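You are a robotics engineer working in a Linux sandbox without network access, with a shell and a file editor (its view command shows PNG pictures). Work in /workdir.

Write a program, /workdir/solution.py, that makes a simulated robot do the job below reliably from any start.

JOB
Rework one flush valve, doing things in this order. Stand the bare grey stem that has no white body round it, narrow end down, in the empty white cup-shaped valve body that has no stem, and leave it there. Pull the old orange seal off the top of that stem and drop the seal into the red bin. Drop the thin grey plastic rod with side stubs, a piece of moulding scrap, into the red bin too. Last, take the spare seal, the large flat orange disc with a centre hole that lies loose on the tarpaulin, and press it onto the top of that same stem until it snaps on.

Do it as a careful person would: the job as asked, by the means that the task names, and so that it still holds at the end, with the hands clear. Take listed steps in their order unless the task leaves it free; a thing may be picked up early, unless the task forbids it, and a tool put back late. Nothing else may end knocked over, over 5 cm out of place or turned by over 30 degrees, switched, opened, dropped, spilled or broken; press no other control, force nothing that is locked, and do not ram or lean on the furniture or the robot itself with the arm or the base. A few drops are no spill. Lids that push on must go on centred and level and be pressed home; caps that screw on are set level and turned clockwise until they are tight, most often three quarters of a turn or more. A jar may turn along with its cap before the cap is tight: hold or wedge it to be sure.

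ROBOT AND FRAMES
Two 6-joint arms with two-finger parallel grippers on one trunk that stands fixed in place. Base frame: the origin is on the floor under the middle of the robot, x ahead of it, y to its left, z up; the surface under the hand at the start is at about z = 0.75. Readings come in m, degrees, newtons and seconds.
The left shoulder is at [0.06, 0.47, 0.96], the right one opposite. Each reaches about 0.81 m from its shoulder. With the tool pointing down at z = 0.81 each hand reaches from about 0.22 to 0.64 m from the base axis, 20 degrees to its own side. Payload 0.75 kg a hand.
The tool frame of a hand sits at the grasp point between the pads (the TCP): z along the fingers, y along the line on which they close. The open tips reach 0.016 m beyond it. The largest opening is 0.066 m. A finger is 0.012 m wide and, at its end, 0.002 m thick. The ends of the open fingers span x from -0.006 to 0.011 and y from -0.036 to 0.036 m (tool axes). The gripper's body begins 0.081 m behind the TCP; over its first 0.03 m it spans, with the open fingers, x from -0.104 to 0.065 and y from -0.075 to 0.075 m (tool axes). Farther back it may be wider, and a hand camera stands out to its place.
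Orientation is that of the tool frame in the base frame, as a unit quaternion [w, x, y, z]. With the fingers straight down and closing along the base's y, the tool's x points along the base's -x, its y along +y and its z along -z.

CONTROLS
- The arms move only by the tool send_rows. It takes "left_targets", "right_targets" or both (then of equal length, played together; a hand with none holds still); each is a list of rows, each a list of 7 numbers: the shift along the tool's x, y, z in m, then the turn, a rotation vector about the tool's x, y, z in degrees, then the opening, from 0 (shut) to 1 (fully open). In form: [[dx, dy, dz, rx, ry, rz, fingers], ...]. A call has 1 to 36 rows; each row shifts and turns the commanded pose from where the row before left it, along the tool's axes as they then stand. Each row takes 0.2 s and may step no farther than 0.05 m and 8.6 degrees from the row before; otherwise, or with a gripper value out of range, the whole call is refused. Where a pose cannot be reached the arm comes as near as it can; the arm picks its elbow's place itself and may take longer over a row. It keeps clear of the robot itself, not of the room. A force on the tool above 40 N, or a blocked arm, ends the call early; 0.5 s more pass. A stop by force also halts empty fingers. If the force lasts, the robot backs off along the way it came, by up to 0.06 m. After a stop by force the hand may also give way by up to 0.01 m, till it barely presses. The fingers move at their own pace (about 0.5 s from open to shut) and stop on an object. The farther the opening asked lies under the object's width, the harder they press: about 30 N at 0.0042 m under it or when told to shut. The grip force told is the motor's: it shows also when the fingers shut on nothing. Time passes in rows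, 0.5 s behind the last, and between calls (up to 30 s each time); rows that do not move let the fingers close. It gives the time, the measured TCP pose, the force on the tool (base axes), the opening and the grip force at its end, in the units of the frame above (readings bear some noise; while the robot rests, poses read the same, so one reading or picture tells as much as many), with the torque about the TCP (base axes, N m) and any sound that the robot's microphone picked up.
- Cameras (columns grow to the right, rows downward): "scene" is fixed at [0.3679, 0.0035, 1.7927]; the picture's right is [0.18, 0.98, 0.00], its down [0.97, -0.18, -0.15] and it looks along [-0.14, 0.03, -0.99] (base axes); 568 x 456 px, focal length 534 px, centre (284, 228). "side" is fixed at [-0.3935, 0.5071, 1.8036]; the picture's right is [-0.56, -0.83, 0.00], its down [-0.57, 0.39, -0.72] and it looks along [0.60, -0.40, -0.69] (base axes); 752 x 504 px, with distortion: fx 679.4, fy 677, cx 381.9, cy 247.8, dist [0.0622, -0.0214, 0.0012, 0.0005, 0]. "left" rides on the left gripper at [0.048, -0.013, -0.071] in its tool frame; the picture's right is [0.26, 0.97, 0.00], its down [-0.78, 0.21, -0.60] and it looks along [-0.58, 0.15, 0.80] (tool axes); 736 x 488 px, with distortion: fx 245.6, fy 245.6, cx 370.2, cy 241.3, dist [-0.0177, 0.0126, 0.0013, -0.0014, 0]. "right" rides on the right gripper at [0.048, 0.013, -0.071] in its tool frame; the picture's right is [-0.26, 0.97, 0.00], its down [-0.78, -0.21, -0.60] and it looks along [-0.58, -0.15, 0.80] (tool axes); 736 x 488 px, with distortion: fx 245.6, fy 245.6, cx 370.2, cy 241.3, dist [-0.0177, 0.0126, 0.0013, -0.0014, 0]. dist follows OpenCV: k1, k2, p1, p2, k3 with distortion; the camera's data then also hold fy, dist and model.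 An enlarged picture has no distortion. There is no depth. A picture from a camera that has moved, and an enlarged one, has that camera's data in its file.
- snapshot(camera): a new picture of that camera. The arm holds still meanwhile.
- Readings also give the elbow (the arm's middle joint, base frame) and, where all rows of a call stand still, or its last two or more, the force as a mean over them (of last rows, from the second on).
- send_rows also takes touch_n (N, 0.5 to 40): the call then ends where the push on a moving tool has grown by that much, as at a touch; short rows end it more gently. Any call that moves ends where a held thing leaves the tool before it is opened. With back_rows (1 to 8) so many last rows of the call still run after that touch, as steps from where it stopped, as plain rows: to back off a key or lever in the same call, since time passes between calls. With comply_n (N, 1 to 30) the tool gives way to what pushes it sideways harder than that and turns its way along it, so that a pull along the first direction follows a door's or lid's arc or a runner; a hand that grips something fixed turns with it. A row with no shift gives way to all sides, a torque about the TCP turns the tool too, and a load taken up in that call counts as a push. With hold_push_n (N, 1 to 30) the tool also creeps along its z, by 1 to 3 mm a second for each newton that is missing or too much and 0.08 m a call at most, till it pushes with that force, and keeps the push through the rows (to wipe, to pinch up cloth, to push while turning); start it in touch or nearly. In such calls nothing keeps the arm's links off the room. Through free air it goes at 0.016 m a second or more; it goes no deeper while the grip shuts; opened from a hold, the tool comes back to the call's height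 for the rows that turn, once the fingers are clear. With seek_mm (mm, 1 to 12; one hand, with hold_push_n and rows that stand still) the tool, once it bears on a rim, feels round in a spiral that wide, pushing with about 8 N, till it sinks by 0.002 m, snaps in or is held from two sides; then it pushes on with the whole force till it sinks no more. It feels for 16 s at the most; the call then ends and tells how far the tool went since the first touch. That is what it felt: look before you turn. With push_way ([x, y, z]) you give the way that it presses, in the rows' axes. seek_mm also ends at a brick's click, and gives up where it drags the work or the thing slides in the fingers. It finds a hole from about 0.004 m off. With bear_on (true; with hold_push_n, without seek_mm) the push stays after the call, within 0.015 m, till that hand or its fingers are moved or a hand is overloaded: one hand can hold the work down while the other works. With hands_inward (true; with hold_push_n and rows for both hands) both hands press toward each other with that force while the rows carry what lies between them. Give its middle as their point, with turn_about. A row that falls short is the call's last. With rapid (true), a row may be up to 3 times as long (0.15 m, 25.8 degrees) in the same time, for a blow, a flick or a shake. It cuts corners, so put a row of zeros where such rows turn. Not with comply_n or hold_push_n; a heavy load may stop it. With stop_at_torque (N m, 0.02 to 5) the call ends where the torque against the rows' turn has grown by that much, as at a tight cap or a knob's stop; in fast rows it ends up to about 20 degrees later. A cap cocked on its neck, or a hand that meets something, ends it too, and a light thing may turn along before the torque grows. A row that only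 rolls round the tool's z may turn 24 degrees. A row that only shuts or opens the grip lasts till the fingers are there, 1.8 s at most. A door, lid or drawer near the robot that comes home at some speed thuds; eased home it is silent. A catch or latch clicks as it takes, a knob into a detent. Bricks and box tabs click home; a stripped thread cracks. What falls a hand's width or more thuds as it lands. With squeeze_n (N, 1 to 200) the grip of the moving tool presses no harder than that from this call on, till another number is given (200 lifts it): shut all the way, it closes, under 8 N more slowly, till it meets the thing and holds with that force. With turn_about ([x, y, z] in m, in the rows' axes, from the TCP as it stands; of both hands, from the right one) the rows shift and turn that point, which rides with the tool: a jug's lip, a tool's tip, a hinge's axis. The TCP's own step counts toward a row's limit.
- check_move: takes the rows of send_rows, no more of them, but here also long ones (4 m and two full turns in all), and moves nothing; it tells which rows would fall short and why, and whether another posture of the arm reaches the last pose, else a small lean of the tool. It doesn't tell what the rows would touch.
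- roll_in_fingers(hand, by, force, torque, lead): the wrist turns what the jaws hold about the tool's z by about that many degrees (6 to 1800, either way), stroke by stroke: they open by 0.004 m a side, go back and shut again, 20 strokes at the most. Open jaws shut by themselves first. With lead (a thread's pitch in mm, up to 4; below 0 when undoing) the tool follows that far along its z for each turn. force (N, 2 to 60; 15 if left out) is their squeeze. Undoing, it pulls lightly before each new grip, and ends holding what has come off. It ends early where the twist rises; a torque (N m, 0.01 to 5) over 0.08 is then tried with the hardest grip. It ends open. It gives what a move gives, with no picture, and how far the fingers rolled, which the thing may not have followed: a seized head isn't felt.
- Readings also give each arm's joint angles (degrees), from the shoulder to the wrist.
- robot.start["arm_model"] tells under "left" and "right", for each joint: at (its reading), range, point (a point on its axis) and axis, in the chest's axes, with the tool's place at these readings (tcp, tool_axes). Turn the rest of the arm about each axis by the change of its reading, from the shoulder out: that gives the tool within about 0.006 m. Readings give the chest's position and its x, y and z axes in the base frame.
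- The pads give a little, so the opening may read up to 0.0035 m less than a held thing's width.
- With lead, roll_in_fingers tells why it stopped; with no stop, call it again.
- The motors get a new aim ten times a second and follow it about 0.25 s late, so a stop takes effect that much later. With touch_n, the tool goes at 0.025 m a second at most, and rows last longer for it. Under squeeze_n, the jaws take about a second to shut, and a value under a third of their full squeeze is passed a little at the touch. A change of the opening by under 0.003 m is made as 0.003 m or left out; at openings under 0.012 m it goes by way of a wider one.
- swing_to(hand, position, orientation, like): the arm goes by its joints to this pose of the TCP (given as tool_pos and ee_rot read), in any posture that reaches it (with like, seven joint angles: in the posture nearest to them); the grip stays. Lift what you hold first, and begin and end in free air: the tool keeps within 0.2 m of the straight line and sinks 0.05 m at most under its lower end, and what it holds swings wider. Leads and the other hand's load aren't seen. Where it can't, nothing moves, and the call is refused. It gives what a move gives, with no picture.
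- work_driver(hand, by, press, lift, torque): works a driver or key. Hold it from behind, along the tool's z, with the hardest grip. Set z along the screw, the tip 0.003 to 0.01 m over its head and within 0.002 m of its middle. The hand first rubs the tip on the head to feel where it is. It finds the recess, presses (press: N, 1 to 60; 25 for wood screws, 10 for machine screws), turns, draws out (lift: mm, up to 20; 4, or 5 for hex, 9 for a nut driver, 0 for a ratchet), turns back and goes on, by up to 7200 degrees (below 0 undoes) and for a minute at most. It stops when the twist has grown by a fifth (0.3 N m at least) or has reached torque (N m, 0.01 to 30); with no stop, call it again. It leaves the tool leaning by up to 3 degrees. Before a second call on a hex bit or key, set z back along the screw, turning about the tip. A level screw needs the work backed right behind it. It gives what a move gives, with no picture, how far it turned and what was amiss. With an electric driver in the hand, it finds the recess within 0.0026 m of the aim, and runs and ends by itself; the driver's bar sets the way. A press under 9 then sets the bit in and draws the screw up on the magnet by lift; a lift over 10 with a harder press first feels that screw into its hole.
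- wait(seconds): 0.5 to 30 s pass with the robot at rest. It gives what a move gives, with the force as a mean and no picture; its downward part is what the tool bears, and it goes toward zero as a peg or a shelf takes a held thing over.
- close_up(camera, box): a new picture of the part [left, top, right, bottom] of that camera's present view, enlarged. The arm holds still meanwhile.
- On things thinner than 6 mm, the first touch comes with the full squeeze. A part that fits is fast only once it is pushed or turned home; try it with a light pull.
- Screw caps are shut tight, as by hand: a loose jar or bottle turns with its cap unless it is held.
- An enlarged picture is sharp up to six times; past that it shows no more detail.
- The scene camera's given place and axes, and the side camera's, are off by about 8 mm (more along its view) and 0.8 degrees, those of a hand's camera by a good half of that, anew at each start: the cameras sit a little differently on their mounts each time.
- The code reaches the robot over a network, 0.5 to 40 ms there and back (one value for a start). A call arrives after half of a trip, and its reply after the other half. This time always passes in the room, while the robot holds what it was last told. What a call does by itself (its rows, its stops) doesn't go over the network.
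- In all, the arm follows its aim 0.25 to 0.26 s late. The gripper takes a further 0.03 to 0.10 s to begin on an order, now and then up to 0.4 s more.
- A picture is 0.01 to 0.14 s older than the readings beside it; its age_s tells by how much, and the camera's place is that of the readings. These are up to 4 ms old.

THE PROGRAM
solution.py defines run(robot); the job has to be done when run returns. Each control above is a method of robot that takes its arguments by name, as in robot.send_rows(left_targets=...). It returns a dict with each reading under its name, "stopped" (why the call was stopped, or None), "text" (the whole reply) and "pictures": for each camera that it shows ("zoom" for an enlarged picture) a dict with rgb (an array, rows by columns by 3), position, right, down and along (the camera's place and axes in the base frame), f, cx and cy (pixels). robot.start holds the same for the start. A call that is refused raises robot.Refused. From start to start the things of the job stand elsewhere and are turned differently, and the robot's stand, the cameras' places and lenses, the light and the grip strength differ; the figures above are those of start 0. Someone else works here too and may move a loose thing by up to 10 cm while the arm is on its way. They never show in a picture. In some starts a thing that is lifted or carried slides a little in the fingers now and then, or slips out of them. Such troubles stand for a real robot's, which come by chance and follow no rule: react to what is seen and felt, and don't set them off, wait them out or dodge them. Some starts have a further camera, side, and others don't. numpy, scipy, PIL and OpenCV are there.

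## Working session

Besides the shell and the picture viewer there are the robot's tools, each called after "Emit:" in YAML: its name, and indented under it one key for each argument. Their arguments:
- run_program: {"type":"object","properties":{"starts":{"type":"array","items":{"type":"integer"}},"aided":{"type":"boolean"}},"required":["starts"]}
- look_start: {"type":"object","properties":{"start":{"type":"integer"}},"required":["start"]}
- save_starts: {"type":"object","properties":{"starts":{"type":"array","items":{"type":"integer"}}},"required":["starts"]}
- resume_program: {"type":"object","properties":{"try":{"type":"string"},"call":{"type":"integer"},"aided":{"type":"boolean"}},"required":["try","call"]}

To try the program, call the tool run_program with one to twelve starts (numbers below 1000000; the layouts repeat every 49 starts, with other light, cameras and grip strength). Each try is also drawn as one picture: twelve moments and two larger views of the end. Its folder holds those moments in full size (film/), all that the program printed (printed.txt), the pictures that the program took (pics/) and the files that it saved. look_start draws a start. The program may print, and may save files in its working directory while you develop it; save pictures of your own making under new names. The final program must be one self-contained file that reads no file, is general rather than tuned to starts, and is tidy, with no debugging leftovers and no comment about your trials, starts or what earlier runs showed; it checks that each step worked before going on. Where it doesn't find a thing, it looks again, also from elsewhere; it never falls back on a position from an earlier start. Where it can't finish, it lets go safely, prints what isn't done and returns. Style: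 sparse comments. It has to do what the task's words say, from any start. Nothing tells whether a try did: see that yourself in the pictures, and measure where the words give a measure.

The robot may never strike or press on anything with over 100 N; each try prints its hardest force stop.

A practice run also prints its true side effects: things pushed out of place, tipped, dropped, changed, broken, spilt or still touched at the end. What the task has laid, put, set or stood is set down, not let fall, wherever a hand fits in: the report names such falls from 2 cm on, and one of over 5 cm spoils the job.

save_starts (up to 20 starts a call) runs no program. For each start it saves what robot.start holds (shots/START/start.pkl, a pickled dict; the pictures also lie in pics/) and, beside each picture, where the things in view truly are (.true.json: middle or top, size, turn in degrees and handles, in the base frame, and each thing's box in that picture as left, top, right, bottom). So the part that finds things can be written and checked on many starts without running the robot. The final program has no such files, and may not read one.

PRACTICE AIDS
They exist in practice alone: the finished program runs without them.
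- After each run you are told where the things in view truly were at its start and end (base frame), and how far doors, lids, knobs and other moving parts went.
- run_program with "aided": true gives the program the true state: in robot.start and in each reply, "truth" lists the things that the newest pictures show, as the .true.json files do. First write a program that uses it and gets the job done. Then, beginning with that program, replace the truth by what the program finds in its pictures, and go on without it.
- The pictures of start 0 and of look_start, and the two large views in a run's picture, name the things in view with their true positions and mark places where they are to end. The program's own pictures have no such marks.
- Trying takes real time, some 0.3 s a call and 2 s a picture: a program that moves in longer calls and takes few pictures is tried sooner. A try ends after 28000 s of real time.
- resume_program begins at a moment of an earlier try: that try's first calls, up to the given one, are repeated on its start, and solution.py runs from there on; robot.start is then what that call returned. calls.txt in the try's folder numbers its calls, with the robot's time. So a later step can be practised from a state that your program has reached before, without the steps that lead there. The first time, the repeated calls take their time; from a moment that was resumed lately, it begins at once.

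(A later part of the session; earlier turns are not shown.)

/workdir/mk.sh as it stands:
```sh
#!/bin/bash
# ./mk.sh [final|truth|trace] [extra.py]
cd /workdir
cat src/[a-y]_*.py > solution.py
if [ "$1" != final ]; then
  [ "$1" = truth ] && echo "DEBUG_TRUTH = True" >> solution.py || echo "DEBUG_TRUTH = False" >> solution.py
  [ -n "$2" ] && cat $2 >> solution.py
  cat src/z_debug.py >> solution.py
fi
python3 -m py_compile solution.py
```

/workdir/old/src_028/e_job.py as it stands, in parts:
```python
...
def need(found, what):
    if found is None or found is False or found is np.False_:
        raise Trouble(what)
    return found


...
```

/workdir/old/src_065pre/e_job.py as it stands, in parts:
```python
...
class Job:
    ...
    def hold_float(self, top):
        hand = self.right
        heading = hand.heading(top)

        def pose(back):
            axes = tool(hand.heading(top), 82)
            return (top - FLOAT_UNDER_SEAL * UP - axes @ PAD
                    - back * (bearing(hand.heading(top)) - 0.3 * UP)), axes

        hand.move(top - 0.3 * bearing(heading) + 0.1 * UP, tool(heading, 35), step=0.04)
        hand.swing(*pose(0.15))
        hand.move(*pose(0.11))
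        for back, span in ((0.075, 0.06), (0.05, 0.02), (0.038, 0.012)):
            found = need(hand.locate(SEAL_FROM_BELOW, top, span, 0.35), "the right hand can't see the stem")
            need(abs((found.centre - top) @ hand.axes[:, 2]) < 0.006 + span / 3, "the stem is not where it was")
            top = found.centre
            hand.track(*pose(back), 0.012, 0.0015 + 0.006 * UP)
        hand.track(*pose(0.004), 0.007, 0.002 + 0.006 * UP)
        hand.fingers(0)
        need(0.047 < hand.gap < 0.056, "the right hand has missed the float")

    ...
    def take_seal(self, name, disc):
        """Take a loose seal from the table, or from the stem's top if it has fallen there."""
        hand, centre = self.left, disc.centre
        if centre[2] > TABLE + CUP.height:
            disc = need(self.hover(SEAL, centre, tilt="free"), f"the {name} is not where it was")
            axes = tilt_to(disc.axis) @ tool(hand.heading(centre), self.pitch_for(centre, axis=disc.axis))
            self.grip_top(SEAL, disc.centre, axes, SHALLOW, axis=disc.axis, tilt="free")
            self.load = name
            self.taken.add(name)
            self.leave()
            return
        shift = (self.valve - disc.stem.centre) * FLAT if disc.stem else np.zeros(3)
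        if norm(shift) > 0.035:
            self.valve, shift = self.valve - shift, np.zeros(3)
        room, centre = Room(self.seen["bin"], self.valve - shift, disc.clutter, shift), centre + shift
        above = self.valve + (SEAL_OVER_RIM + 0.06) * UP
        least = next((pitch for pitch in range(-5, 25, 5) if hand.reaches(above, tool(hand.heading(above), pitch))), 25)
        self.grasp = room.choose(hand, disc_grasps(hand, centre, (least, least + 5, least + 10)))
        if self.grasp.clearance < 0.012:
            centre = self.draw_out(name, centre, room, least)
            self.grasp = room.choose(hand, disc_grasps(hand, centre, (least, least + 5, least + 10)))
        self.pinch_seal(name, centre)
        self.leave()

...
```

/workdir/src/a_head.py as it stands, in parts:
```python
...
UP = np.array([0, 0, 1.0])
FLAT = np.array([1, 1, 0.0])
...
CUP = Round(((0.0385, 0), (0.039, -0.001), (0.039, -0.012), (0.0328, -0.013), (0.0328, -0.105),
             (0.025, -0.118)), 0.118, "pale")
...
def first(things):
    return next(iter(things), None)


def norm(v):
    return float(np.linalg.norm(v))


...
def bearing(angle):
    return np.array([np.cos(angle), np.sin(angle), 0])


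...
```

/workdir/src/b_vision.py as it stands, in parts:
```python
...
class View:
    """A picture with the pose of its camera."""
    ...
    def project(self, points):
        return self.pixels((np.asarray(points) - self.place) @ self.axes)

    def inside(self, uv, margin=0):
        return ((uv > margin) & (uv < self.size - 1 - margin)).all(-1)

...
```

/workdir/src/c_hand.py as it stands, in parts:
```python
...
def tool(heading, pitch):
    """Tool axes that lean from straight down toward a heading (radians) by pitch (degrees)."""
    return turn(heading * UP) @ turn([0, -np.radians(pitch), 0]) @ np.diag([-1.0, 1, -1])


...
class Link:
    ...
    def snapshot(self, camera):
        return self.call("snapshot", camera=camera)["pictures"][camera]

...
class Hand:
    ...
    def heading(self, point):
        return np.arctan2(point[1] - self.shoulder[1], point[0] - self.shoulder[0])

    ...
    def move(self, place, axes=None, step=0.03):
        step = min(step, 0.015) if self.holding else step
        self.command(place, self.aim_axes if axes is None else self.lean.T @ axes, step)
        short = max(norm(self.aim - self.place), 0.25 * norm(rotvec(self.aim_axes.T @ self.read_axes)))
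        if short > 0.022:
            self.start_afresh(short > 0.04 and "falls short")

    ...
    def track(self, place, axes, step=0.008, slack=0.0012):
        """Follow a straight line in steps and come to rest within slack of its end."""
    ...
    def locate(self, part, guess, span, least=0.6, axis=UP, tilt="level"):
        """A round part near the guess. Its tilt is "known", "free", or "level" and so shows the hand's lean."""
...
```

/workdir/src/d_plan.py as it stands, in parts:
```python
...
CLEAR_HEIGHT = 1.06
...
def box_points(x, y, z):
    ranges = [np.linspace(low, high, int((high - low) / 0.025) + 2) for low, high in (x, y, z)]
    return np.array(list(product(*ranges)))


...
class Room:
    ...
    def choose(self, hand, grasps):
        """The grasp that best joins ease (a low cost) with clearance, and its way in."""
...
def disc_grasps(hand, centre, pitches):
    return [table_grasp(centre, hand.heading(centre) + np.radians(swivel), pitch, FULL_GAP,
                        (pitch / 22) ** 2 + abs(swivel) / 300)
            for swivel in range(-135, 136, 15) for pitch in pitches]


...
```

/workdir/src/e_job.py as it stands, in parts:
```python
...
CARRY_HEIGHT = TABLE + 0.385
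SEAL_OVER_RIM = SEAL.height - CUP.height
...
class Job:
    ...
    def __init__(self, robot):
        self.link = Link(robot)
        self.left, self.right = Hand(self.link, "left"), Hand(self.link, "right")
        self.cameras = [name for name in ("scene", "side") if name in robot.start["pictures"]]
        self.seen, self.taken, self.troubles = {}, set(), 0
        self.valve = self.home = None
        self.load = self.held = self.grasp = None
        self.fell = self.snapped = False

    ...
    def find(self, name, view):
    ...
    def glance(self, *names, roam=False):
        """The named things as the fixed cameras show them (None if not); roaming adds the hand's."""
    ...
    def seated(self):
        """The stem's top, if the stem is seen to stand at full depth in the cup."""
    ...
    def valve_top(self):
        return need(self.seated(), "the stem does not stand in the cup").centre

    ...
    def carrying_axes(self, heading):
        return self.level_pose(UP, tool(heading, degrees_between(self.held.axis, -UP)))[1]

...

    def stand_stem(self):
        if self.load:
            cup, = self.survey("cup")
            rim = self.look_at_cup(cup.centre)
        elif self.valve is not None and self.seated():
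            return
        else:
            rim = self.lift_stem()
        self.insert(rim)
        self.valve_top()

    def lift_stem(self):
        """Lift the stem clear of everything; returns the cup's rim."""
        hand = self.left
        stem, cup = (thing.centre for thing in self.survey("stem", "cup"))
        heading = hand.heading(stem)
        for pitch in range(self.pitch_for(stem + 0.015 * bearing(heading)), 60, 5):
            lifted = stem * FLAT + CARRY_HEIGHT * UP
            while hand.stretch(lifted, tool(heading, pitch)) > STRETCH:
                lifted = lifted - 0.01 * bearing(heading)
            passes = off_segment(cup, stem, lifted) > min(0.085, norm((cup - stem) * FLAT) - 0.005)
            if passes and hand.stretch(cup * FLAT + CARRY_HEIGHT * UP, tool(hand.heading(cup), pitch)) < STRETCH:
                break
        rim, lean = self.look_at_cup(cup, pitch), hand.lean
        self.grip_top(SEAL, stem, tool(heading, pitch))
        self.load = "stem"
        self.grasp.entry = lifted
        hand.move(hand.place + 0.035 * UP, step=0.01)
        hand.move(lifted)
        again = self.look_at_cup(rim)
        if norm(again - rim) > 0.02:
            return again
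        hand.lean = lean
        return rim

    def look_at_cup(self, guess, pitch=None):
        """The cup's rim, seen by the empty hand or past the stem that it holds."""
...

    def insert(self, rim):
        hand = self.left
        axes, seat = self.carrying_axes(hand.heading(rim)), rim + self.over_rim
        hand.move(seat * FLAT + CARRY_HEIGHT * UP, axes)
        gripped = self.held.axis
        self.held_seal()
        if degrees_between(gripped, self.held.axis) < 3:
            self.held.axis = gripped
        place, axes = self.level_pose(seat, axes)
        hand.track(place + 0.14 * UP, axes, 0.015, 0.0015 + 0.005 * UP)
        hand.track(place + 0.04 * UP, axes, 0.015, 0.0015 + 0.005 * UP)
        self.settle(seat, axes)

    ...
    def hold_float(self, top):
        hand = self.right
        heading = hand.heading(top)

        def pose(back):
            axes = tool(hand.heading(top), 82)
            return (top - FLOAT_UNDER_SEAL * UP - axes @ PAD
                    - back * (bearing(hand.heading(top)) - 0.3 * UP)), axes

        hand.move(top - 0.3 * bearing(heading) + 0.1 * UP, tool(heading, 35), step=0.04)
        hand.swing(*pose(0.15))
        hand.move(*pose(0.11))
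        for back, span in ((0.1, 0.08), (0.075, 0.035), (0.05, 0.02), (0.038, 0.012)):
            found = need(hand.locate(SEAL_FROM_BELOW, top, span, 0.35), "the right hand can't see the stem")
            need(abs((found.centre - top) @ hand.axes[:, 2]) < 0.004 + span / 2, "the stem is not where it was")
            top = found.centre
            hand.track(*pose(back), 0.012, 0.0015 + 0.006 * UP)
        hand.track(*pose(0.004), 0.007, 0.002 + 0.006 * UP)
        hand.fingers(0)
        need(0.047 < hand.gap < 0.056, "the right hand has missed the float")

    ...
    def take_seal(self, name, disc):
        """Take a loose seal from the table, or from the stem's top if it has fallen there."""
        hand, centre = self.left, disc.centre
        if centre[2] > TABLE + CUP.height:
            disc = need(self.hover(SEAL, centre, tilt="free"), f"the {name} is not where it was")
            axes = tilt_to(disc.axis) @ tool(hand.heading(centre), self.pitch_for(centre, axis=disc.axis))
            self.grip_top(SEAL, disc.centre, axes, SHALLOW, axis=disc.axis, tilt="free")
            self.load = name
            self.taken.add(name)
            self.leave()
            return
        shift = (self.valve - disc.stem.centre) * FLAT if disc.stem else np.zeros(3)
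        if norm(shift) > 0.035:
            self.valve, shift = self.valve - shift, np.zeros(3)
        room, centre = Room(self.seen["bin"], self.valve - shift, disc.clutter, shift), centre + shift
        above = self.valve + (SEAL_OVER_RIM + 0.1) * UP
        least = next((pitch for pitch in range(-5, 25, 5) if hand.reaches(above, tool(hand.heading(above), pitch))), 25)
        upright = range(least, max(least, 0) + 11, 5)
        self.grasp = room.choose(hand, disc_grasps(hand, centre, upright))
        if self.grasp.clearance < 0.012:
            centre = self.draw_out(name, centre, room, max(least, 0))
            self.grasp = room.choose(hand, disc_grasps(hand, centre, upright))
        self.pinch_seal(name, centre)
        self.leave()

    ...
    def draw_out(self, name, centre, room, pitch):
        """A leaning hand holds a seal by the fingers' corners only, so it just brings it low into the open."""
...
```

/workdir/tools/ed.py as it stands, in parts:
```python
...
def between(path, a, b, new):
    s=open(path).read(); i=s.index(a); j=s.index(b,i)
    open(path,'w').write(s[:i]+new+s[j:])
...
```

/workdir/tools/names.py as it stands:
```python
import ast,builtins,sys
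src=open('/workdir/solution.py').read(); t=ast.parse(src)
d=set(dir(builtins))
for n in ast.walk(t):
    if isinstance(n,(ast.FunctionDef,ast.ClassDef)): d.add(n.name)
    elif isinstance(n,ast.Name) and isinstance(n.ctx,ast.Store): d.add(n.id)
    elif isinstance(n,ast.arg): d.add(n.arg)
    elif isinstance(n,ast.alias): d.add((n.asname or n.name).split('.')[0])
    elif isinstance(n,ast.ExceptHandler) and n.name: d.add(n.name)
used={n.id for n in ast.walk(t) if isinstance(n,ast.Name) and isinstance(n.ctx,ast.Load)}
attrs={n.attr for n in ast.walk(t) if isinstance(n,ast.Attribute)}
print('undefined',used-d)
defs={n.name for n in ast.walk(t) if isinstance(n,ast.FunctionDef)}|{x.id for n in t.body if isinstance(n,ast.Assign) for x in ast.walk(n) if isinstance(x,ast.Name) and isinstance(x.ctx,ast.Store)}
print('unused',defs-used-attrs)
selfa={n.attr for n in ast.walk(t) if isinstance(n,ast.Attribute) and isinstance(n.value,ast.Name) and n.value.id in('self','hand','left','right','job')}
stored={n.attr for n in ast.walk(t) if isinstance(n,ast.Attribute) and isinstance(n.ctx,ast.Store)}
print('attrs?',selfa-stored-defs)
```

```bash
cd /workdir && cp old/src_065pre/e_job.py src/e_job.py && cp old/src_065pre/z_debug.py src/z_debug.py && python3 - <<'E'
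from tools.ed import *
sub(J,'''        for back, span in ((0.075, 0.06), (0.05, 0.02), (0.038, 0.012)):''','''        for back, span in ((0.1, 0.08), (0.075, 0.035), (0.05, 0.02), (0.038, 0.012)):''')
sub(J,'''< 0.006 + span / 3,''','''< 0.004 + span / 2,''')
sub(J,'''        above = self.valve + (SEAL_OVER_RIM + 0.06) * UP
''','''        above = self.valve + (SEAL_OVER_RIM + 0.1) * UP
''')
sub(J,'''        self.grasp = room.choose(hand, disc_grasps(hand, centre, (least, least + 5, least + 10)))
        if self.grasp.clearance < 0.012:
            centre = self.draw_out(name, centre, room, least)
            self.grasp = room.choose(hand, disc_grasps(hand, centre, (least, least + 5, least + 10)))
''','''        upright = range(least, max(least, 0) + 11, 5)
        self.grasp = room.choose(hand, disc_grasps(hand, centre, upright))
        if self.grasp.clearance < 0.012:
            centre = self.draw_out(name, centre, room, max(least, 0))
            self.grasp = room.choose(hand, disc_grasps(hand, centre, upright))
''')
sub(J,'''self.valve = self.home = None''','''self.valve = self.home = self.sighting = None''')
between(J,'''    def stand_stem(self):''','''    def lift_stem(self):''','''    def stand_stem(self):
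        if self.load:
            cup = need(first(self.glance("cup")), "the cup can't be found").centre
        elif self.valve is not None and self.seated():
            return
        else:
            cup = self.lift_stem()
        self.left.lean = self.sighting.lean
        self.insert(cup + self.sighting.offset)
        self.valve_top()

''')
sub(J,'''"""Lift the stem clear of everything; returns the cup's rim."""''','''"""Lift the stem and bring it near the cup; returns where the survey has found the cup."""''')
sub(J,'''        rim, lean = self.look_at_cup(cup, pitch), hand.lean
''','''        self.sight_cup(cup, pitch)
''')
between(J,'''        again = self.look_at_cup(rim)''','''    def insert(self, rim):''','''        heading = hand.heading(cup)
        hand.move(cup * FLAT + CARRY_HEIGHT * UP - 0.12 * bearing(heading), self.carrying_axes(heading))
        again = self.find("cup", View(self.link.snapshot("scene")))
        need(again and norm(again.centre - cup) < 0.008, "the cup is not where it was")
        return cup

    def sight_cup(self, guess, pitch):
        """Note where the hand finds the cup against the survey, since the stem will hide it from the hand."""
        hand = self.left
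        axes = tool(hand.heading(guess), pitch)
        corners = guess + box_points((-0.045, 0.045), (-0.045, 0.045), (-0.11, 0))
        for back in np.arange(0, 0.25, 0.02):
            place = guess * FLAT + CLEAR_HEIGHT * UP - back * bearing(hand.heading(guess))
            view = hand.view(hand.picture, place, axes)
            if view.inside(view.project(corners)).all():
                break
        hand.move(place, axes)
        rim = need(hand.locate(CUP, guess, 0.05), "the cup is not where it was").centre
        hand.track(place + (rim - guess) * FLAT, axes, 0.03, 0.006)
        rim = need(hand.locate(CUP, rim, 0.012), "the cup has moved").centre
        self.sighting = SimpleNamespace(offset=rim - guess, lean=hand.lean)

''')
E
sed -n '/-- the stem/,/-- the old seal/p' src/e_job.py; grep -n "look_at_cup" src/*.py tests/*.py
```

```text
    # -- the stem

    def stand_stem(self):
        if self.load:
            cup = need(first(self.glance("cup")), "the cup can't be found").centre
        elif self.valve is not None and self.seated():
            return
        else:
            cup = self.lift_stem()
        self.left.lean = self.sighting.lean
        self.insert(cup + self.sighting.offset)
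        self.valve_top()

    def lift_stem(self):
        """Lift the stem and bring it near the cup; returns where the survey has found the cup."""
        hand = self.left
        stem, cup = (thing.centre for thing in self.survey("stem", "cup"))
        heading = hand.heading(stem)
        for pitch in range(self.pitch_for(stem + 0.015 * bearing(heading)), 60, 5):
            lifted = stem * FLAT + CARRY_HEIGHT * UP
            while hand.stretch(lifted, tool(heading, pitch)) > STRETCH:
                lifted = lifted - 0.01 * bearing(heading)
            passes = off_segment(cup, stem, lifted) > min(0.085, norm((cup - stem) * FLAT) - 0.005)
            if passes and hand.stretch(cup * FLAT + CARRY_HEIGHT * UP, tool(hand.heading(cup), pitch)) < STRETCH:
                break
        self.sight_cup(cup, pitch)
        self.grip_top(SEAL, stem, tool(heading, pitch))
        self.load = "stem"
        self.grasp.entry = lifted
        hand.move(hand.place + 0.035 * UP, step=0.01)
        hand.move(lifted)
        heading = hand.heading(cup)
        hand.move(cup * FLAT + CARRY_HEIGHT * UP - 0.12 * bearing(heading), self.carrying_axes(heading))
        again = self.find("cup", View(self.link.snapshot("scene")))
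        need(again and norm(again.centre - cup) < 0.008, "the cup is not where it was")
        return cup

    def sight_cup(self, guess, pitch):
        """Note where the hand finds the cup against the survey, since the stem will hide it from the hand."""
        hand = self.left
        axes = tool(hand.heading(guess), pitch)
        corners = guess + box_points((-0.045, 0.045), (-0.045, 0.045), (-0.11, 0))
        for back in np.arange(0, 0.25, 0.02):
            place = guess * FLAT + CLEAR_HEIGHT * UP - back * bearing(hand.heading(guess))
            view = hand.view(hand.picture, place, axes)
            if view.inside(view.project(corners)).all():
                break
        hand.move(place, axes)
        rim = need(hand.locate(CUP, guess, 0.05), "the cup is not where it was").centre
        hand.track(place + (rim - guess) * FLAT, axes, 0.03, 0.006)
        rim = need(hand.locate(CUP, rim, 0.012), "the cup has moved").centre
        self.sighting = SimpleNamespace(offset=rim - guess, lean=hand.lean)

    def insert(self, rim):
        hand = self.left
        axes, seat = self.carrying_axes(hand.heading(rim)), rim + self.over_rim
        hand.move(seat * FLAT + CARRY_HEIGHT * UP, axes)
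        gripped = self.held.axis
        self.held_seal()
        if degrees_between(gripped, self.held.axis) < 3:
            self.held.axis = gripped
        place, axes = self.level_pose(seat, axes)
        hand.track(place + 0.14 * UP, axes, 0.015, 0.0015 + 0.005 * UP)
        hand.track(place + 0.04 * UP, axes, 0.015, 0.0015 + 0.005 * UP)
        self.settle(seat, axes)

    def settle(self, top, axes, came=np.zeros(3)):
        """Let the held stem down into the hole in the cup's floor; where it misses, lift it and aim anew.

        A cup that has tipped against the stem is righted by going back the way that it came."""
        hand, aside = self.left, np.zeros(3)
        for k in range(10):
            hand.bear_down(top + aside - axes @ self.held.offset, axes, 6)
            held = self.look_at_held()
            proud = (hand.place + hand.axes @ self.held.offset - top)[2]
            if proud < (0.006 if held else 0.002) and not (held and degrees_between(held.axis, UP) > 5):
                self.valve = top - self.over_rim
                return self.let_go_top()
            hand.ease()
            hand.track(hand.place + 0.012 * UP, axes, 0.006, 0.003)
            self.look_at_held()
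            rim = hand.locate(CUP, top - self.over_rim, 0.02, 0.25, tilt="known")
            if rim and abs(rim.centre + self.over_rim - top)[2] < 0.006:
                top = rim.centre * FLAT + top[2] * UP
            else:
                top = top - 0.02 * came
            aside = 0.003 * np.sqrt(k) * bearing(2.4 * k)
            place, axes = self.level_pose(top + aside + 0.022 * UP, axes)
            hand.track(place, axes, 0.005, 0.001 + 0.002 * UP)
        raise Trouble("the stem does not go home in the cup")

    # -- the old seal
```

```bash
cd /workdir && python3 - <<'E'
from tools.ed import *
between(J,'''    def stand_stem(self):''','''        hand = self.left
        stem, cup = (thing''','''    def stand_stem(self):
        if not self.load:
            if self.valve is not None and self.seated():
                return
            self.lift_stem()
        self.left.lean = self.sighting.lean
        self.insert(self.sighting.rim + self.cup_shift())
        self.valve_top()

    def lift_stem(self):
''')
between(J,'''        heading = hand.heading(cup)
        hand.move(cup * FLAT''','''        axes = tool(hand.heading(guess), pitch)
        corners''','''
    def sight_cup(self, guess, pitch):
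        """Find the cup's rim with the empty hand, since the stem will hide it from that camera."""
        hand, cup = self.left, first(self.glance("cup"))
''')
sub(J,'''        self.sighting = SimpleNamespace(offset=rim - guess, lean=hand.lean)
''','''        self.sighting = SimpleNamespace(cup=cup, rim=rim, lean=hand.lean)
        need(norm(self.cup_shift()) < 0.005, "the cup has moved")

    def cup_shift(self):
        """How far the fixed cameras show the cup to have moved since the hand looked at it."""
        if not self.sighting.cup:
            return np.zeros(3)
        return need(first(self.glance("cup")), "the cup can't be found").centre - self.sighting.cup.centre
''')
E
sed -n '/-- the stem/,/def insert/p' src/e_job.py; ./mk.sh trace; python3 tools/names.py
```

```text
    # -- the stem

    def stand_stem(self):
        if not self.load:
            if self.valve is not None and self.seated():
                return
            self.lift_stem()
        self.left.lean = self.sighting.lean
        self.insert(self.sighting.rim + self.cup_shift())
        self.valve_top()

    def lift_stem(self):
        hand = self.left
        stem, cup = (thing.centre for thing in self.survey("stem", "cup"))
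        heading = hand.heading(stem)
        for pitch in range(self.pitch_for(stem + 0.015 * bearing(heading)), 60, 5):
            lifted = stem * FLAT + CARRY_HEIGHT * UP
            while hand.stretch(lifted, tool(heading, pitch)) > STRETCH:
                lifted = lifted - 0.01 * bearing(heading)
            passes = off_segment(cup, stem, lifted) > min(0.085, norm((cup - stem) * FLAT) - 0.005)
            if passes and hand.stretch(cup * FLAT + CARRY_HEIGHT * UP, tool(hand.heading(cup), pitch)) < STRETCH:
                break
        self.sight_cup(cup, pitch)
        self.grip_top(SEAL, stem, tool(heading, pitch))
        self.load = "stem"
        self.grasp.entry = lifted
        hand.move(hand.place + 0.035 * UP, step=0.01)
        hand.move(lifted)

    def sight_cup(self, guess, pitch):
        """Find the cup's rim with the empty hand, since the stem will hide it from that camera."""
        hand, cup = self.left, first(self.glance("cup"))
        axes = tool(hand.heading(guess), pitch)
        corners = guess + box_points((-0.045, 0.045), (-0.045, 0.045), (-0.11, 0))
        for back in np.arange(0, 0.25, 0.02):
            place = guess * FLAT + CLEAR_HEIGHT * UP - back * bearing(hand.heading(guess))
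            view = hand.view(hand.picture, place, axes)
            if view.inside(view.project(corners)).all():
                break
        hand.move(place, axes)
        rim = need(hand.locate(CUP, guess, 0.05), "the cup is not where it was").centre
        hand.track(place + (rim - guess) * FLAT, axes, 0.03, 0.006)
        rim = need(hand.locate(CUP, rim, 0.012), "the cup has moved").centre
        self.sighting = SimpleNamespace(cup=cup, rim=rim, lean=hand.lean)
        need(norm(self.cup_shift()) < 0.005, "the cup has moved")

    def cup_shift(self):
        """How far the fixed cameras show the cup to have moved since the hand looked at it."""
        if not self.sighting.cup:
            return np.zeros(3)
        return need(first(self.glance("cup")), "the cup can't be found").centre - self.sighting.cup.centre

    def insert(self, rim):
undefined {'RESUME'}
unused {'__getattr__'}
attrs? set()
```

Emit:
run_program:
  starts: [1196,1197,1198,1200,1202,1204,1205,1206,1207,1208,1209,1211]

```text
start 1196: the program ran to its end; ended at 404 s after 478 calls; force stops 0; side effects: none; picture: runs/065_start1196/film.png
truly, at the start (base frame, m): pull-out valve stem middle [0.48, 0.03, 0.869], turned -90.0 degrees; take-apart flush valve middle [0.4, 0.17, 0.809], turned -90.0 degrees; orange seal middle [0.48, 0.03, 0.985], turned -90.0 degrees; reject bin middle [0.37, -0.22, 0.812], turned 0.0 degrees; plastic sprue middle [0.378, 0.019, 0.753], turned -91.0 degrees; spare seal middle [0.55, 0.15, 0.752], turned -90.0 degrees; rubber washer middle [0.557, -0.186, 0.778], turned 122.0 degrees; rubber washer middle [0.577, -0.163, 0.79], turned 25.0 degrees; rubber washer middle [0.564, -0.192, 0.778], turned 87.0 degrees; rubber washer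 middle [0.588, -0.154, 0.789], turned 144.0 degrees
truly, at the end (base frame, m): pull-out valve stem middle [0.399, 0.179, 0.869], turned -84.0 degrees; take-apart flush valve middle [0.399, 0.18, 0.809], turned -92.0 degrees; orange seal middle [0.384, -0.23, 0.756], turned -110.0 degrees; reject bin middle [0.37, -0.22, 0.812], turned 0.0 degrees; plastic sprue middle [0.343, -0.184, 0.759], turned -51.0 degrees; spare seal middle [0.399, 0.179, 0.985], turned -52.0 degrees; finished flush valve middle [0.478, 0.577, 0.809], turned -170.0 degrees; valve stem middle [0.473, 0.571, 0.807], slid to 0.0015 (shut 0.0, open -0.032); rubber washer middle [0.48, 0.694, 0.87], turned -111.0 degrees; valve base middle [0.483, 0.693, 0.872], turned -111.0 degrees; valve base middle [0.532, 0.648, 0.837], turned -170.0 degrees; rubber washer middle [0.53, 0.645, 0.836], turned -170.0 degrees; valve stem middle [0.398, 0.735, 0.827], slid to -0.0023 (shut 0.0, open -0.032); finished flush valve middle [0.408, 0.731, 0.832], turned -111.0 degrees
truly, parts that move: valve stem slides from 0 (shut) to -32 (open) mm: 1.5 at the start, -2.3 to 1.5 on the way, -2.3 at the end
Done.
Done.

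start 1197: the program ran to its end; ended at 520 s after 672 calls; force stops 0; side effects: none; picture: runs/065_start1197/film.png
truly, at the start (base frame, m): pull-out valve stem middle [0.43, 0.13, 0.869], turned -90.0 degrees; take-apart flush valve middle [0.35, 0.27, 0.809], turned -90.0 degrees; orange seal middle [0.43, 0.13, 0.985], turned -90.0 degrees; reject bin middle [0.32, -0.12, 0.812], turned 0.0 degrees; plastic sprue middle [0.33, 0.124, 0.753], turned 58.0 degrees; spare seal middle [0.5, 0.25, 0.752], turned -90.0 degrees
truly, at the end (base frame, m): pull-out valve stem middle [0.346, 0.27, 0.869], turned -83.0 degrees; take-apart flush valve middle [0.346, 0.27, 0.809], turned -95.0 degrees; orange seal middle [0.295, -0.089, 0.756], turned -99.0 degrees; reject bin middle [0.32, -0.12, 0.812], turned 0.0 degrees; plastic sprue middle [0.256, -0.125, 0.757], turned -80.0 degrees; spare seal middle [0.346, 0.27, 0.985], turned -97.0 degrees; finished flush valve middle [0.428, 0.677, 0.809], turned -170.0 degrees; valve stem middle [0.423, 0.671, 0.807], slid to 0.0015 (shut 0.0, open -0.032)
truly, parts that move: valve stem slides from 0 (shut) to -32 (open) mm: 1.5 at the start, 1.5 to 1.5 on the way, 1.5 at the end
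Done.
Done.

start 1198: the program ran to its end; ended at 419 s after 492 calls; force stops 0; side effects: none; picture: runs/065_start1198/film.png
truly, at the start (base frame, m): pull-out valve stem middle [0.43, 0.13, 0.869], turned -90.0 degrees; take-apart flush valve middle [0.35, 0.27, 0.809], turned -90.0 degrees; orange seal middle [0.43, 0.13, 0.985], turned -90.0 degrees; reject bin middle [0.32, -0.12, 0.812], turned 0.0 degrees; plastic sprue middle [0.363, 0.154, 0.753], turned -84.0 degrees; spare seal middle [0.5, 0.25, 0.752], turned -90.0 degrees
truly, at the end (base frame, m): pull-out valve stem middle [0.354, 0.279, 0.869], turned -79.0 degrees; take-apart flush valve middle [0.354, 0.278, 0.809], turned -91.0 degrees; orange seal middle [0.308, -0.102, 0.756], turned -95.0 degrees; reject bin middle [0.32, -0.12, 0.812], turned 0.0 degrees; plastic sprue middle [0.391, -0.102, 0.757], turned -96.0 degrees; spare seal middle [0.354, 0.279, 0.985], turned -141.0 degrees; finished flush valve middle [0.428, 0.677, 0.809], turned -170.0 degrees; valve stem middle [0.423, 0.671, 0.807], slid to 0.0015 (shut 0.0, open -0.032)
truly, parts that move: valve stem slides from 0 (shut) to -32 (open) mm: 1.5 at the start, 0.4 to 1.5 on the way, 1.5 at the end
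Done.
Done.

start 1200: the program ran to its end; ended at 646 s after 833 calls; force stops 0; side effects: none; picture: runs/065_start1200/film.png
truly, at the start (base frame, m): pull-out valve stem middle [0.48, 0.13, 0.869], turned -90.0 degrees; take-apart flush valve middle [0.4, 0.27, 0.809], turned -90.0 degrees; orange seal middle [0.48, 0.13, 0.985], turned -90.0 degrees; reject bin middle [0.37, -0.12, 0.812], turned 0.0 degrees; plastic sprue middle [0.407, 0.114, 0.753], turned 97.0 degrees; spare seal middle [0.55, 0.25, 0.752], turned -90.0 degrees; rubber washer middle [0.557, -0.086, 0.778], turned 122.0 degrees; rubber washer middle [0.577, -0.063, 0.79], turned 25.0 degrees; rubber washer middle [0.564, -0.092, 0.778], turned 87.0 degrees; rubber washer middle [0.571, -0.102, 0.779], turned 82.0 degrees; rubber washer middle [0.588, -0.054, 0.789], turned 144.0 degrees; rubber washer middle [0.577, -0.11, 0.779], turned -179.0 degrees; rubber washer middle [0.586, -0.123, 0.778], turned -121.0 degrees
truly, at the end (base frame, m): pull-out valve stem middle [0.405, 0.272, 0.869], turned -81.0 degrees; take-apart flush valve middle [0.404, 0.273, 0.809], turned -92.0 degrees; orange seal middle [0.355, -0.094, 0.756], turned -96.0 degrees; reject bin middle [0.37, -0.12, 0.812], turned 0.0 degrees; plastic sprue middle [0.32, -0.131, 0.757], turned -47.0 degrees; spare seal middle [0.405, 0.272, 0.985], turned -20.0 degrees; finished flush valve middle [0.478, 0.677, 0.809], turned -170.0 degrees; valve stem middle [0.473, 0.671, 0.807], slid to 0.0015 (shut 0.0, open -0.032)
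truly, parts that move: valve stem slides from 0 (shut) to -32 (open) mm: 1.5 at the start, 0.4 to 1.5 on the way, 1.5 at the end
Done.
Done.

start 1202: the program ran to its end; ended at 479 s after 599 calls; force stops 0; side effects: none; picture: runs/065_start1202/film.png
truly, at the start (base frame, m): pull-out valve stem middle [0.43, 0.13, 0.869], turned -90.0 degrees; take-apart flush valve middle [0.35, 0.27, 0.809], turned -90.0 degrees; orange seal middle [0.43, 0.13, 0.985], turned -90.0 degrees; reject bin middle [0.32, -0.12, 0.812], turned 0.0 degrees; plastic sprue middle [0.315, 0.133, 0.753], turned -31.0 degrees; spare seal middle [0.5, 0.25, 0.752], turned -90.0 degrees
truly, at the end (base frame, m): pull-out valve stem middle [0.351, 0.272, 0.869], turned -79.0 degrees; take-apart flush valve middle [0.351, 0.273, 0.809], turned -90.0 degrees; orange seal middle [0.285, -0.105, 0.756], turned -103.0 degrees; reject bin middle [0.32, -0.12, 0.812], turned 0.0 degrees; plastic sprue middle [0.288, -0.142, 0.76], turned -60.0 degrees; spare seal middle [0.351, 0.272, 0.985], turned -141.0 degrees; finished flush valve middle [0.428, 0.677, 0.809], turned -170.0 degrees; valve stem middle [0.423, 0.671, 0.807], slid to 0.0015 (shut 0.0, open -0.032)
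truly, parts that move: valve stem slides from 0 (shut) to -32 (open) mm: 1.5 at the start, 1.5 to 1.5 on the way, 1.5 at the end
Done.
Done.

start 1204: the program ran to its end; ended at 448 s after 538 calls; force stops 0; side effects: none; picture: runs/065_start1204/film.png
truly, at the start (base frame, m): pull-out valve stem middle [0.43, 0.08, 0.869], turned -90.0 degrees; take-apart flush valve middle [0.35, 0.22, 0.809], turned -90.0 degrees; orange seal middle [0.43, 0.08, 0.985], turned -90.0 degrees; reject bin middle [0.32, -0.17, 0.812], turned 0.0 degrees; plastic sprue middle [0.274, 0.083, 0.753], turned 44.0 degrees; rubber washer middle [0.527, -0.113, 0.79], turned 25.0 degrees; rubber washer middle [0.507, -0.136, 0.778], turned 122.0 degrees; rubber washer middle [0.538, -0.105, 0.789], turned 144.0 degrees; rubber washer middle [0.514, -0.142, 0.778], turned 87.0 degrees; rubber washer middle [0.521, -0.152, 0.779], turned 82.0 degrees; rubber washer middle [0.527, -0.161, 0.779], turned -179.0 degrees; rubber washer middle [0.536, -0.173, 0.778], turned -121.0 degrees; rubber washer middle [0.589, -0.134, 0.806], turned -51.0 degrees; rubber washer middle [0.562, -0.139, 0.774], turned -118.0 degrees; rubber washer middle [0.548, -0.183, 0.776], turned -64.0 degrees; rubber washer middle [0.562, -0.101, 0.753], turned -99.0 degrees
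truly, at the end (base frame, m): pull-out valve stem middle [0.345, 0.227, 0.869], turned -84.0 degrees; take-apart flush valve middle [0.345, 0.226, 0.809], turned -95.0 degrees; orange seal middle [0.311, -0.116, 0.756], turned -109.0 degrees; reject bin middle [0.32, -0.17, 0.812], turned 0.0 degrees; plastic sprue middle [0.345, -0.111, 0.758], turned 117.0 degrees; spare seal middle [0.345, 0.227, 0.985], turned -144.0 degrees; finished flush valve middle [0.428, 0.627, 0.809], turned -170.0 degrees; valve stem middle [0.423, 0.621, 0.807], slid to 0.0015 (shut 0.0, open -0.032); rubber washer middle [0.43, 0.744, 0.87], turned -111.0 degrees; valve base middle [0.433, 0.742, 0.872], turned -111.0 degrees; valve base middle [0.547, -0.347, 0.784], turned 131.0 degrees
truly, parts that move: valve stem slides from 0 (shut) to -32 (open) mm: 1.5 at the start, 0.4 to 1.5 on the way, 1.5 at the end
Done.
Done.

start 1205: the program ran to its end; ended at 452 s after 559 calls; force stops 0; side effects: reject bin was pushed out of place; picture: runs/065_start1205/film.png
truly, at the start (base frame, m): pull-out valve stem middle [0.43, 0.08, 0.869], turned -90.0 degrees; take-apart flush valve middle [0.35, 0.22, 0.809], turned -90.0 degrees; orange seal middle [0.43, 0.08, 0.985], turned -90.0 degrees; reject bin middle [0.32, -0.17, 0.812], turned 0.0 degrees; plastic sprue middle [0.301, 0.049, 0.753], turned -39.0 degrees; rubber washer middle [0.527, -0.113, 0.79], turned 25.0 degrees; rubber washer middle [0.507, -0.136, 0.778], turned 122.0 degrees; rubber washer middle [0.538, -0.104, 0.789], turned 144.0 degrees; rubber washer middle [0.514, -0.142, 0.778], turned 87.0 degrees; rubber washer middle [0.521, -0.152, 0.779], turned 82.0 degrees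; rubber washer middle [0.527, -0.16, 0.779], turned -179.0 degrees; rubber washer middle [0.536, -0.173, 0.778], turned -121.0 degrees; rubber washer middle [0.589, -0.134, 0.806], turned -51.0 degrees; rubber washer middle [0.562, -0.139, 0.774], turned -118.0 degrees; rubber washer middle [0.548, -0.183, 0.776], turned -64.0 degrees; spare seal middle [0.5, 0.2, 0.752], turned -90.0 degrees
truly, at the end (base frame, m): pull-out valve stem middle [0.359, 0.225, 0.869], turned -84.0 degrees; take-apart flush valve middle [0.358, 0.224, 0.809], turned -95.0 degrees; orange seal middle [0.311, -0.175, 0.756], turned -107.0 degrees; reject bin middle [0.293, -0.238, 0.812], turned 0.0 degrees; plastic sprue middle [0.312, -0.297, 0.757], turned -101.0 degrees; spare seal middle [0.359, 0.225, 0.985], turned -169.0 degrees; finished flush valve middle [0.428, 0.627, 0.809], turned -170.0 degrees; valve stem middle [0.423, 0.621, 0.807], slid to 0.0015 (shut 0.0, open -0.032); rubber washer middle [0.43, 0.744, 0.87], turned -111.0 degrees; valve base middle [0.433, 0.743, 0.872], turned -111.0 degrees; valve base middle [0.482, 0.698, 0.837], turned -170.0 degrees; valve base middle [0.547, -0.347, 0.784], turned 131.0 degrees
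truly, parts that move: valve stem slides from 0 (shut) to -32 (open) mm: 1.5 at the start, 0.4 to 1.5 on the way, 1.5 at the end
Done.
Done.

start 1206: the program ran to its end; ended at 435 s after 493 calls; force stops 0; side effects: none; picture: runs/065_start1206/film.png
truly, at the start (base frame, m): pull-out valve stem middle [0.43, 0.08, 0.869], turned -90.0 degrees; take-apart flush valve middle [0.35, 0.22, 0.809], turned -90.0 degrees; orange seal middle [0.43, 0.08, 0.985], turned -90.0 degrees; reject bin middle [0.32, -0.17, 0.812], turned 0.0 degrees; plastic sprue middle [0.294, 0.121, 0.753], turned -129.0 degrees; rubber washer middle [0.527, -0.113, 0.79], turned 25.0 degrees; rubber washer middle [0.507, -0.136, 0.778], turned 122.0 degrees; rubber washer middle [0.514, -0.142, 0.778], turned 87.0 degrees; rubber washer middle [0.538, -0.104, 0.789], turned 144.0 degrees; rubber washer middle [0.521, -0.152, 0.779], turned 82.0 degrees; rubber washer middle [0.527, -0.16, 0.779], turned -179.0 degrees; rubber washer middle [0.536, -0.173, 0.778], turned -121.0 degrees; rubber washer middle [0.589, -0.134, 0.806], turned -51.0 degrees; spare seal middle [0.5, 0.2, 0.752], turned -90.0 degrees; rubber washer middle [0.548, -0.183, 0.776], turned -64.0 degrees; rubber washer middle [0.562, -0.139, 0.774], turned -118.0 degrees
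truly, at the end (base frame, m): pull-out valve stem middle [0.357, 0.22, 0.869], turned -85.0 degrees; take-apart flush valve middle [0.357, 0.22, 0.809], turned -96.0 degrees; orange seal middle [0.319, -0.148, 0.756], turned -105.0 degrees; reject bin middle [0.32, -0.17, 0.812], turned 0.0 degrees; plastic sprue middle [0.358, -0.15, 0.757], turned -77.0 degrees; spare seal middle [0.357, 0.22, 0.985], turned -47.0 degrees; finished flush valve middle [0.428, 0.627, 0.809], turned -170.0 degrees; valve stem middle [0.423, 0.621, 0.807], slid to 0.0015 (shut 0.0, open -0.032); rubber washer middle [0.43, 0.744, 0.87], turned -111.0 degrees; valve base middle [0.433, 0.743, 0.872], turned -111.0 degrees; valve base middle [0.547, -0.347, 0.784], turned 131.0 degrees; valve base middle [0.482, 0.698, 0.837], turned -170.0 degrees
truly, parts that move: valve stem slides from 0 (shut) to -32 (open) mm: 1.5 at the start, 0.4 to 1.5 on the way, 1.5 at the end
Done.
Done.

start 1207: the program ran to its end; ended at 528 s after 642 calls; force stops 0; side effects: none; picture: runs/065_start1207/film.png
truly, at the start (base frame, m): pull-out valve stem middle [0.43, 0.08, 0.869], turned -90.0 degrees; take-apart flush valve middle [0.35, 0.22, 0.809], turned -90.0 degrees; orange seal middle [0.43, 0.08, 0.985], turned -90.0 degrees; reject bin middle [0.32, -0.17, 0.812], turned 0.0 degrees; plastic sprue middle [0.321, 0.11, 0.753], turned -112.0 degrees; spare seal middle [0.5, 0.2, 0.752], turned -90.0 degrees; rubber washer middle [0.527, -0.113, 0.79], turned 25.0 degrees; rubber washer middle [0.507, -0.136, 0.778], turned 122.0 degrees; rubber washer middle [0.538, -0.104, 0.789], turned 144.0 degrees; rubber washer middle [0.514, -0.142, 0.778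], turned 87.0 degrees; rubber washer middle [0.521, -0.152, 0.779], turned 82.0 degrees; rubber washer middle [0.527, -0.16, 0.779], turned -179.0 degrees; rubber washer middle [0.536, -0.173, 0.778], turned -121.0 degrees; rubber washer middle [0.589, -0.134, 0.806], turned -51.0 degrees; rubber washer middle [0.562, -0.139, 0.774], turned -118.0 degrees; rubber washer middle [0.548, -0.183, 0.776], turned -64.0 degrees
truly, at the end (base frame, m): pull-out valve stem middle [0.352, 0.225, 0.869], turned -85.0 degrees; take-apart flush valve middle [0.351, 0.225, 0.809], turned -96.0 degrees; orange seal middle [0.309, -0.134, 0.756], turned -103.0 degrees; reject bin middle [0.32, -0.17, 0.812], turned 0.0 degrees; plastic sprue middle [0.332, -0.185, 0.759], turned -59.0 degrees; spare seal middle [0.352, 0.225, 0.985], turned -158.0 degrees; finished flush valve middle [0.428, 0.627, 0.809], turned -170.0 degrees; valve stem middle [0.423, 0.621, 0.807], slid to 0.0015 (shut 0.0, open -0.032); valve base middle [0.433, 0.743, 0.872], turned -111.0 degrees; valve base middle [0.547, -0.347, 0.784], turned 131.0 degrees
truly, parts that move: valve stem slides from 0 (shut) to -32 (open) mm: 1.5 at the start, 0.4 to 1.5 on the way, 1.5 at the end
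Trouble: the left arm was stopped: stopped in row 1 (left hand): the held thing left the tool; the commanded pose is now the measured one.
Done.
Done.

start 1208: the program ran to its end; ended at 682 s after 769 calls; force stops 0; side effects: none; picture: runs/065_start1208/film.png
truly, at the start (base frame, m): pull-out valve stem middle [0.48, 0.08, 0.869], turned -90.0 degrees; take-apart flush valve middle [0.4, 0.22, 0.809], turned -90.0 degrees; orange seal middle [0.48, 0.08, 0.985], turned -90.0 degrees; reject bin middle [0.37, -0.17, 0.812], turned 0.0 degrees; plastic sprue middle [0.336, 0.036, 0.753], turned 103.0 degrees; spare seal middle [0.55, 0.2, 0.752], turned -90.0 degrees; rubber washer middle [0.557, -0.136, 0.778], turned 122.0 degrees; rubber washer middle [0.577, -0.113, 0.79], turned 25.0 degrees; rubber washer middle [0.564, -0.142, 0.778], turned 87.0 degrees; rubber washer middle [0.588, -0.104, 0.789], turned 144.0 degrees; rubber washer middle [0.571, -0.152, 0.779], turned 82.0 degrees; rubber washer middle [0.577, -0.16, 0.779], turned -179.0 degrees
truly, at the end (base frame, m): pull-out valve stem middle [0.399, 0.215, 0.869], turned -83.0 degrees; take-apart flush valve middle [0.398, 0.215, 0.809], turned -94.0 degrees; orange seal middle [0.379, -0.164, 0.756], turned -106.0 degrees; reject bin middle [0.37, -0.17, 0.813], turned 0.0 degrees; plastic sprue middle [0.363, -0.141, 0.761], turned 119.0 degrees; spare seal middle [0.399, 0.215, 0.985], turned -122.0 degrees; finished flush valve middle [0.478, 0.627, 0.809], turned -170.0 degrees; valve stem middle [0.473, 0.621, 0.807], slid to 0.0015 (shut 0.0, open -0.032); rubber washer middle [0.48, 0.744, 0.87], turned -111.0 degrees; valve base middle [0.483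, 0.743, 0.872], turned -111.0 degrees
truly, parts that move: valve stem slides from 0 (shut) to -32 (open) mm: 1.5 at the start, 0.4 to 1.5 on the way, 1.5 at the end
Trouble: the left arm was stopped: stopped in row 12 (left hand): the held thing left the tool; the commanded pose is now the measured one.
Trouble: the spare seal was upside down.
Done.
Done.

start 1209: the program ran to its end; ended at 404 s after 464 calls; force stops 0; side effects: none; picture: runs/065_start1209/film.png
truly, at the start (base frame, m): pull-out valve stem middle [0.43, 0.08, 0.869], turned -90.0 degrees; take-apart flush valve middle [0.35, 0.22, 0.809], turned -90.0 degrees; orange seal middle [0.43, 0.08, 0.985], turned -90.0 degrees; reject bin middle [0.32, -0.17, 0.812], turned 0.0 degrees; plastic sprue middle [0.331, 0.094, 0.753], turned -70.0 degrees; spare seal middle [0.5, 0.2, 0.752], turned -90.0 degrees; rubber washer middle [0.507, -0.136, 0.778], turned 122.0 degrees; rubber washer middle [0.527, -0.113, 0.79], turned 25.0 degrees; rubber washer middle [0.514, -0.142, 0.778], turned 87.0 degrees; rubber washer middle [0.538, -0.104, 0.789], turned 144.0 degrees; rubber washer middle [0.521, -0.152, 0.779], turned 82.0 degrees; rubber washer middle [0.527, -0.16, 0.779], turned -179.0 degrees; rubber washer middle [0.536, -0.173, 0.778], turned -121.0 degrees; rubber washer middle [0.589, -0.134, 0.806], turned -51.0 degrees; rubber washer middle [0.548, -0.183, 0.776], turned -64.0 degrees; rubber washer middle [0.562, -0.139, 0.774], turned -118.0 degrees
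truly, at the end (base frame, m): pull-out valve stem middle [0.352, 0.221, 0.869], turned -85.0 degrees; take-apart flush valve middle [0.352, 0.22, 0.809], turned -96.0 degrees; orange seal middle [0.321, -0.149, 0.756], turned -108.0 degrees; reject bin middle [0.32, -0.17, 0.812], turned 0.0 degrees; plastic sprue middle [0.367, -0.154, 0.757], turned -78.0 degrees; spare seal middle [0.352, 0.221, 0.985], turned -175.0 degrees; finished flush valve middle [0.428, 0.627, 0.809], turned -170.0 degrees; valve stem middle [0.423, 0.621, 0.807], slid to 0.0015 (shut 0.0, open -0.032); rubber washer middle [0.43, 0.744, 0.87], turned -111.0 degrees; valve base middle [0.433, 0.743, 0.872], turned -111.0 degrees; valve base middle [0.482, 0.698, 0.837], turned -170.0 degrees; valve base middle [0.547, -0.347, 0.784], turned 131.0 degrees
truly, parts that move: valve stem slides from 0 (shut) to -32 (open) mm: 1.5 at the start, 0.4 to 1.5 on the way, 1.5 at the end
Done.
Done.

start 1211: the program ran to its end; ended at 412 s after 477 calls; force stops 0; side effects: none; picture: runs/065_start1211/film.png
truly, at the start (base frame, m): pull-out valve stem middle [0.48, 0.08, 0.869], turned -90.0 degrees; take-apart flush valve middle [0.4, 0.22, 0.809], turned -90.0 degrees; orange seal middle [0.48, 0.08, 0.985], turned -90.0 degrees; reject bin middle [0.37, -0.17, 0.812], turned 0.0 degrees; plastic sprue middle [0.27, 0.056, 0.753], turned 4.0 degrees; rubber washer middle [0.577, -0.113, 0.79], turned 25.0 degrees; rubber washer middle [0.557, -0.136, 0.778], turned 122.0 degrees; rubber washer middle [0.564, -0.142, 0.778], turned 87.0 degrees; rubber washer middle [0.588, -0.104, 0.789], turned 144.0 degrees; rubber washer middle [0.571, -0.152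, 0.779], turned 82.0 degrees; rubber washer middle [0.577, -0.16, 0.779], turned -179.0 degrees
truly, at the end (base frame, m): pull-out valve stem middle [0.391, 0.218, 0.869], turned -84.0 degrees; take-apart flush valve middle [0.39, 0.218, 0.809], turned -95.0 degrees; orange seal middle [0.359, -0.161, 0.756], turned -104.0 degrees; reject bin middle [0.37, -0.17, 0.812], turned 0.0 degrees; plastic sprue middle [0.356, -0.195, 0.761], turned -69.0 degrees; spare seal middle [0.391, 0.218, 0.985], turned -38.0 degrees; finished flush valve middle [0.478, 0.627, 0.809], turned -170.0 degrees; valve stem middle [0.473, 0.621, 0.807], slid to 0.0015 (shut 0.0, open -0.032); rubber washer middle [0.48, 0.744, 0.87], turned -111.0 degrees; valve base middle [0.483, 0.743, 0.872], turned -111.0 degrees
truly, parts that move: valve stem slides from 0 (shut) to -32 (open) mm: 1.5 at the start, 0.4 to 1.5 on the way, 1.5 at the end
Done.
Done.
```

```bash
cd /workdir && grep -n "==\|TEXT\|glance\|grasp" runs/065_start1205/trace.txt | sed 's/  */ /g' | cut -c1-170; awk '/== slide_home/{f=1} /== bin_sprue/{exit} f' runs/065_start1205/trace.txt | grep -v nudge | sed 's/  */ /g' | cut -c1-150
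```

```text
7:== prepare done at call 10, 13 s
8: 13.3 L glance stem[0.443 0.093 0.985] cup[0.3582 0.233 0.868 ]
9: 13.3 L glance cup[0.3581 0.2329 0.868 ]
13: 19.9 L glance cup[0.3581 0.2329 0.868 ]
21: 42.5 L glance cup[0.3581 0.233 0.868 ]
38:== stand_stem done at call 83, 76 s
39: 78.2 L glance bin[ 0.335 -0.1679 0.75 ]
40: 78.2 L glance spare[0.5103 0.2151 0.752 ] sprue[0.3119 0.0567 0.753 ]
79: 149.7 TEXT call 182 heard: pop
84:== pull_seal done at call 201, 170 s
85: 178.7 TEXT call 205 heard: thud
87:== bin_seal done at call 208, 184 s
110:== slide_home done at call 259, 220 s
111: 222.2 L glance bin[ 0.3122 -0.2377 0.75 ]
112: 222.2 L glance sprue[0.3118 0.0566 0.753 ]
114: 226.1 L grasp clear 0.068 cost 0.00 gap 0.026 z [ 0. 0. -1.] y [0.5506 0.8347 0. ] entry [ 0. 0. 274.]
126: 270.1 TEXT call 306 heard: thud
128:== bin_sprue done at call 309, 275 s
129: 275.4 L glance spare[0.5103 0.2152 0.752 ]
130: 275.4 L grasp clear 0.025 cost 0.25 gap 0.066 z [-0.0763 -0.0422 -0.9962] y [-0.4843 0.8749 0. ] entry [-25. 43.3 273.9]
241: 442.1 TEXT call 546 heard: snap
251:== fit_spare done at call 558, 450 s
== slide_home done at call 259, 220 s
 222.2 L glance bin[ 0.3122 -0.2377 0.75 ]
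 222.2 L glance sprue[0.3118 0.0566 0.753 ]
 226.1 L sprue [0.3155 0.0468 0.753 ] d [ 3.6 -9.8 -0. ] len 0.1001 ang 4.0
 226.1 L grasp clear 0.068 cost 0.00 gap 0.026 z [ 0. 0. -1.] y [0.5506 0.8347 0. ] entry [ 0. 0. 274.]
 235.4 L track [0.318 0.0451 0.846 ] err [ 0.2 -1.7 -0.2] off [ -0.6 7.7 -25.3] F [ 3.6 -4.6 4.9]
 235.4 L sprue [0.3063 0.0498 0.753 ] d [-9.2 3. 0. ] len 0.1001 ang 0.1
 238.6 L track [0.3088 0.0481 0.801 ] err [-0.5 -1.3 0.2] off [ -2.4 9.9 -25.3] F [ 2.4 -3.8 5.1]
 238.6 L sprue [0.3054 0.0512 0.753 ] d [-0.9 1.4 -0. ] len 0.1018 ang 0.1
 240.0 L track [0.3079 0.0495 0.784 ] err [-0.1 -0.6 -0.4] off [ -2.2 10.5 -25.1] F [ 3.2 -4.7 4.5]
 243.6 L bear at [-0.9 0.9 0.1] free 4.7 F [ 1.4 -3. 11.3] off [ 0.3 9. -23.8]
 245.8 L ease [0.3071 0.0506 0.7662] F [ 1.7 -2.3 -1.2]
 247.3 L fingers 0 0.0051 [0.3104 0.0538 0.7662] F [ 6. -7.1 -0.1]
 247.3 L ease [0.3104 0.0538 0.7662] F [ 6. -7.1 -0.1]
 250.3 L track [0.3104 0.0538 0.7962] err [-1. 1.2 -0.7] off [ 4.3 1.8 -2.3] F [-0.7 0.4 -8. ]
 260.0 L track [0.318 0.0451 1.04 ] err [0. 0.1 0.5] off [ 3.4 -1.2 -23. ] F [-1. 1.8 0.9]
 270.1 TEXT call 306 heard: thud
 270.1 L fingers 1 0.0655 [ 0.301 -0.1964 0.9329] F [-10.1 25.8 -1.1]
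```

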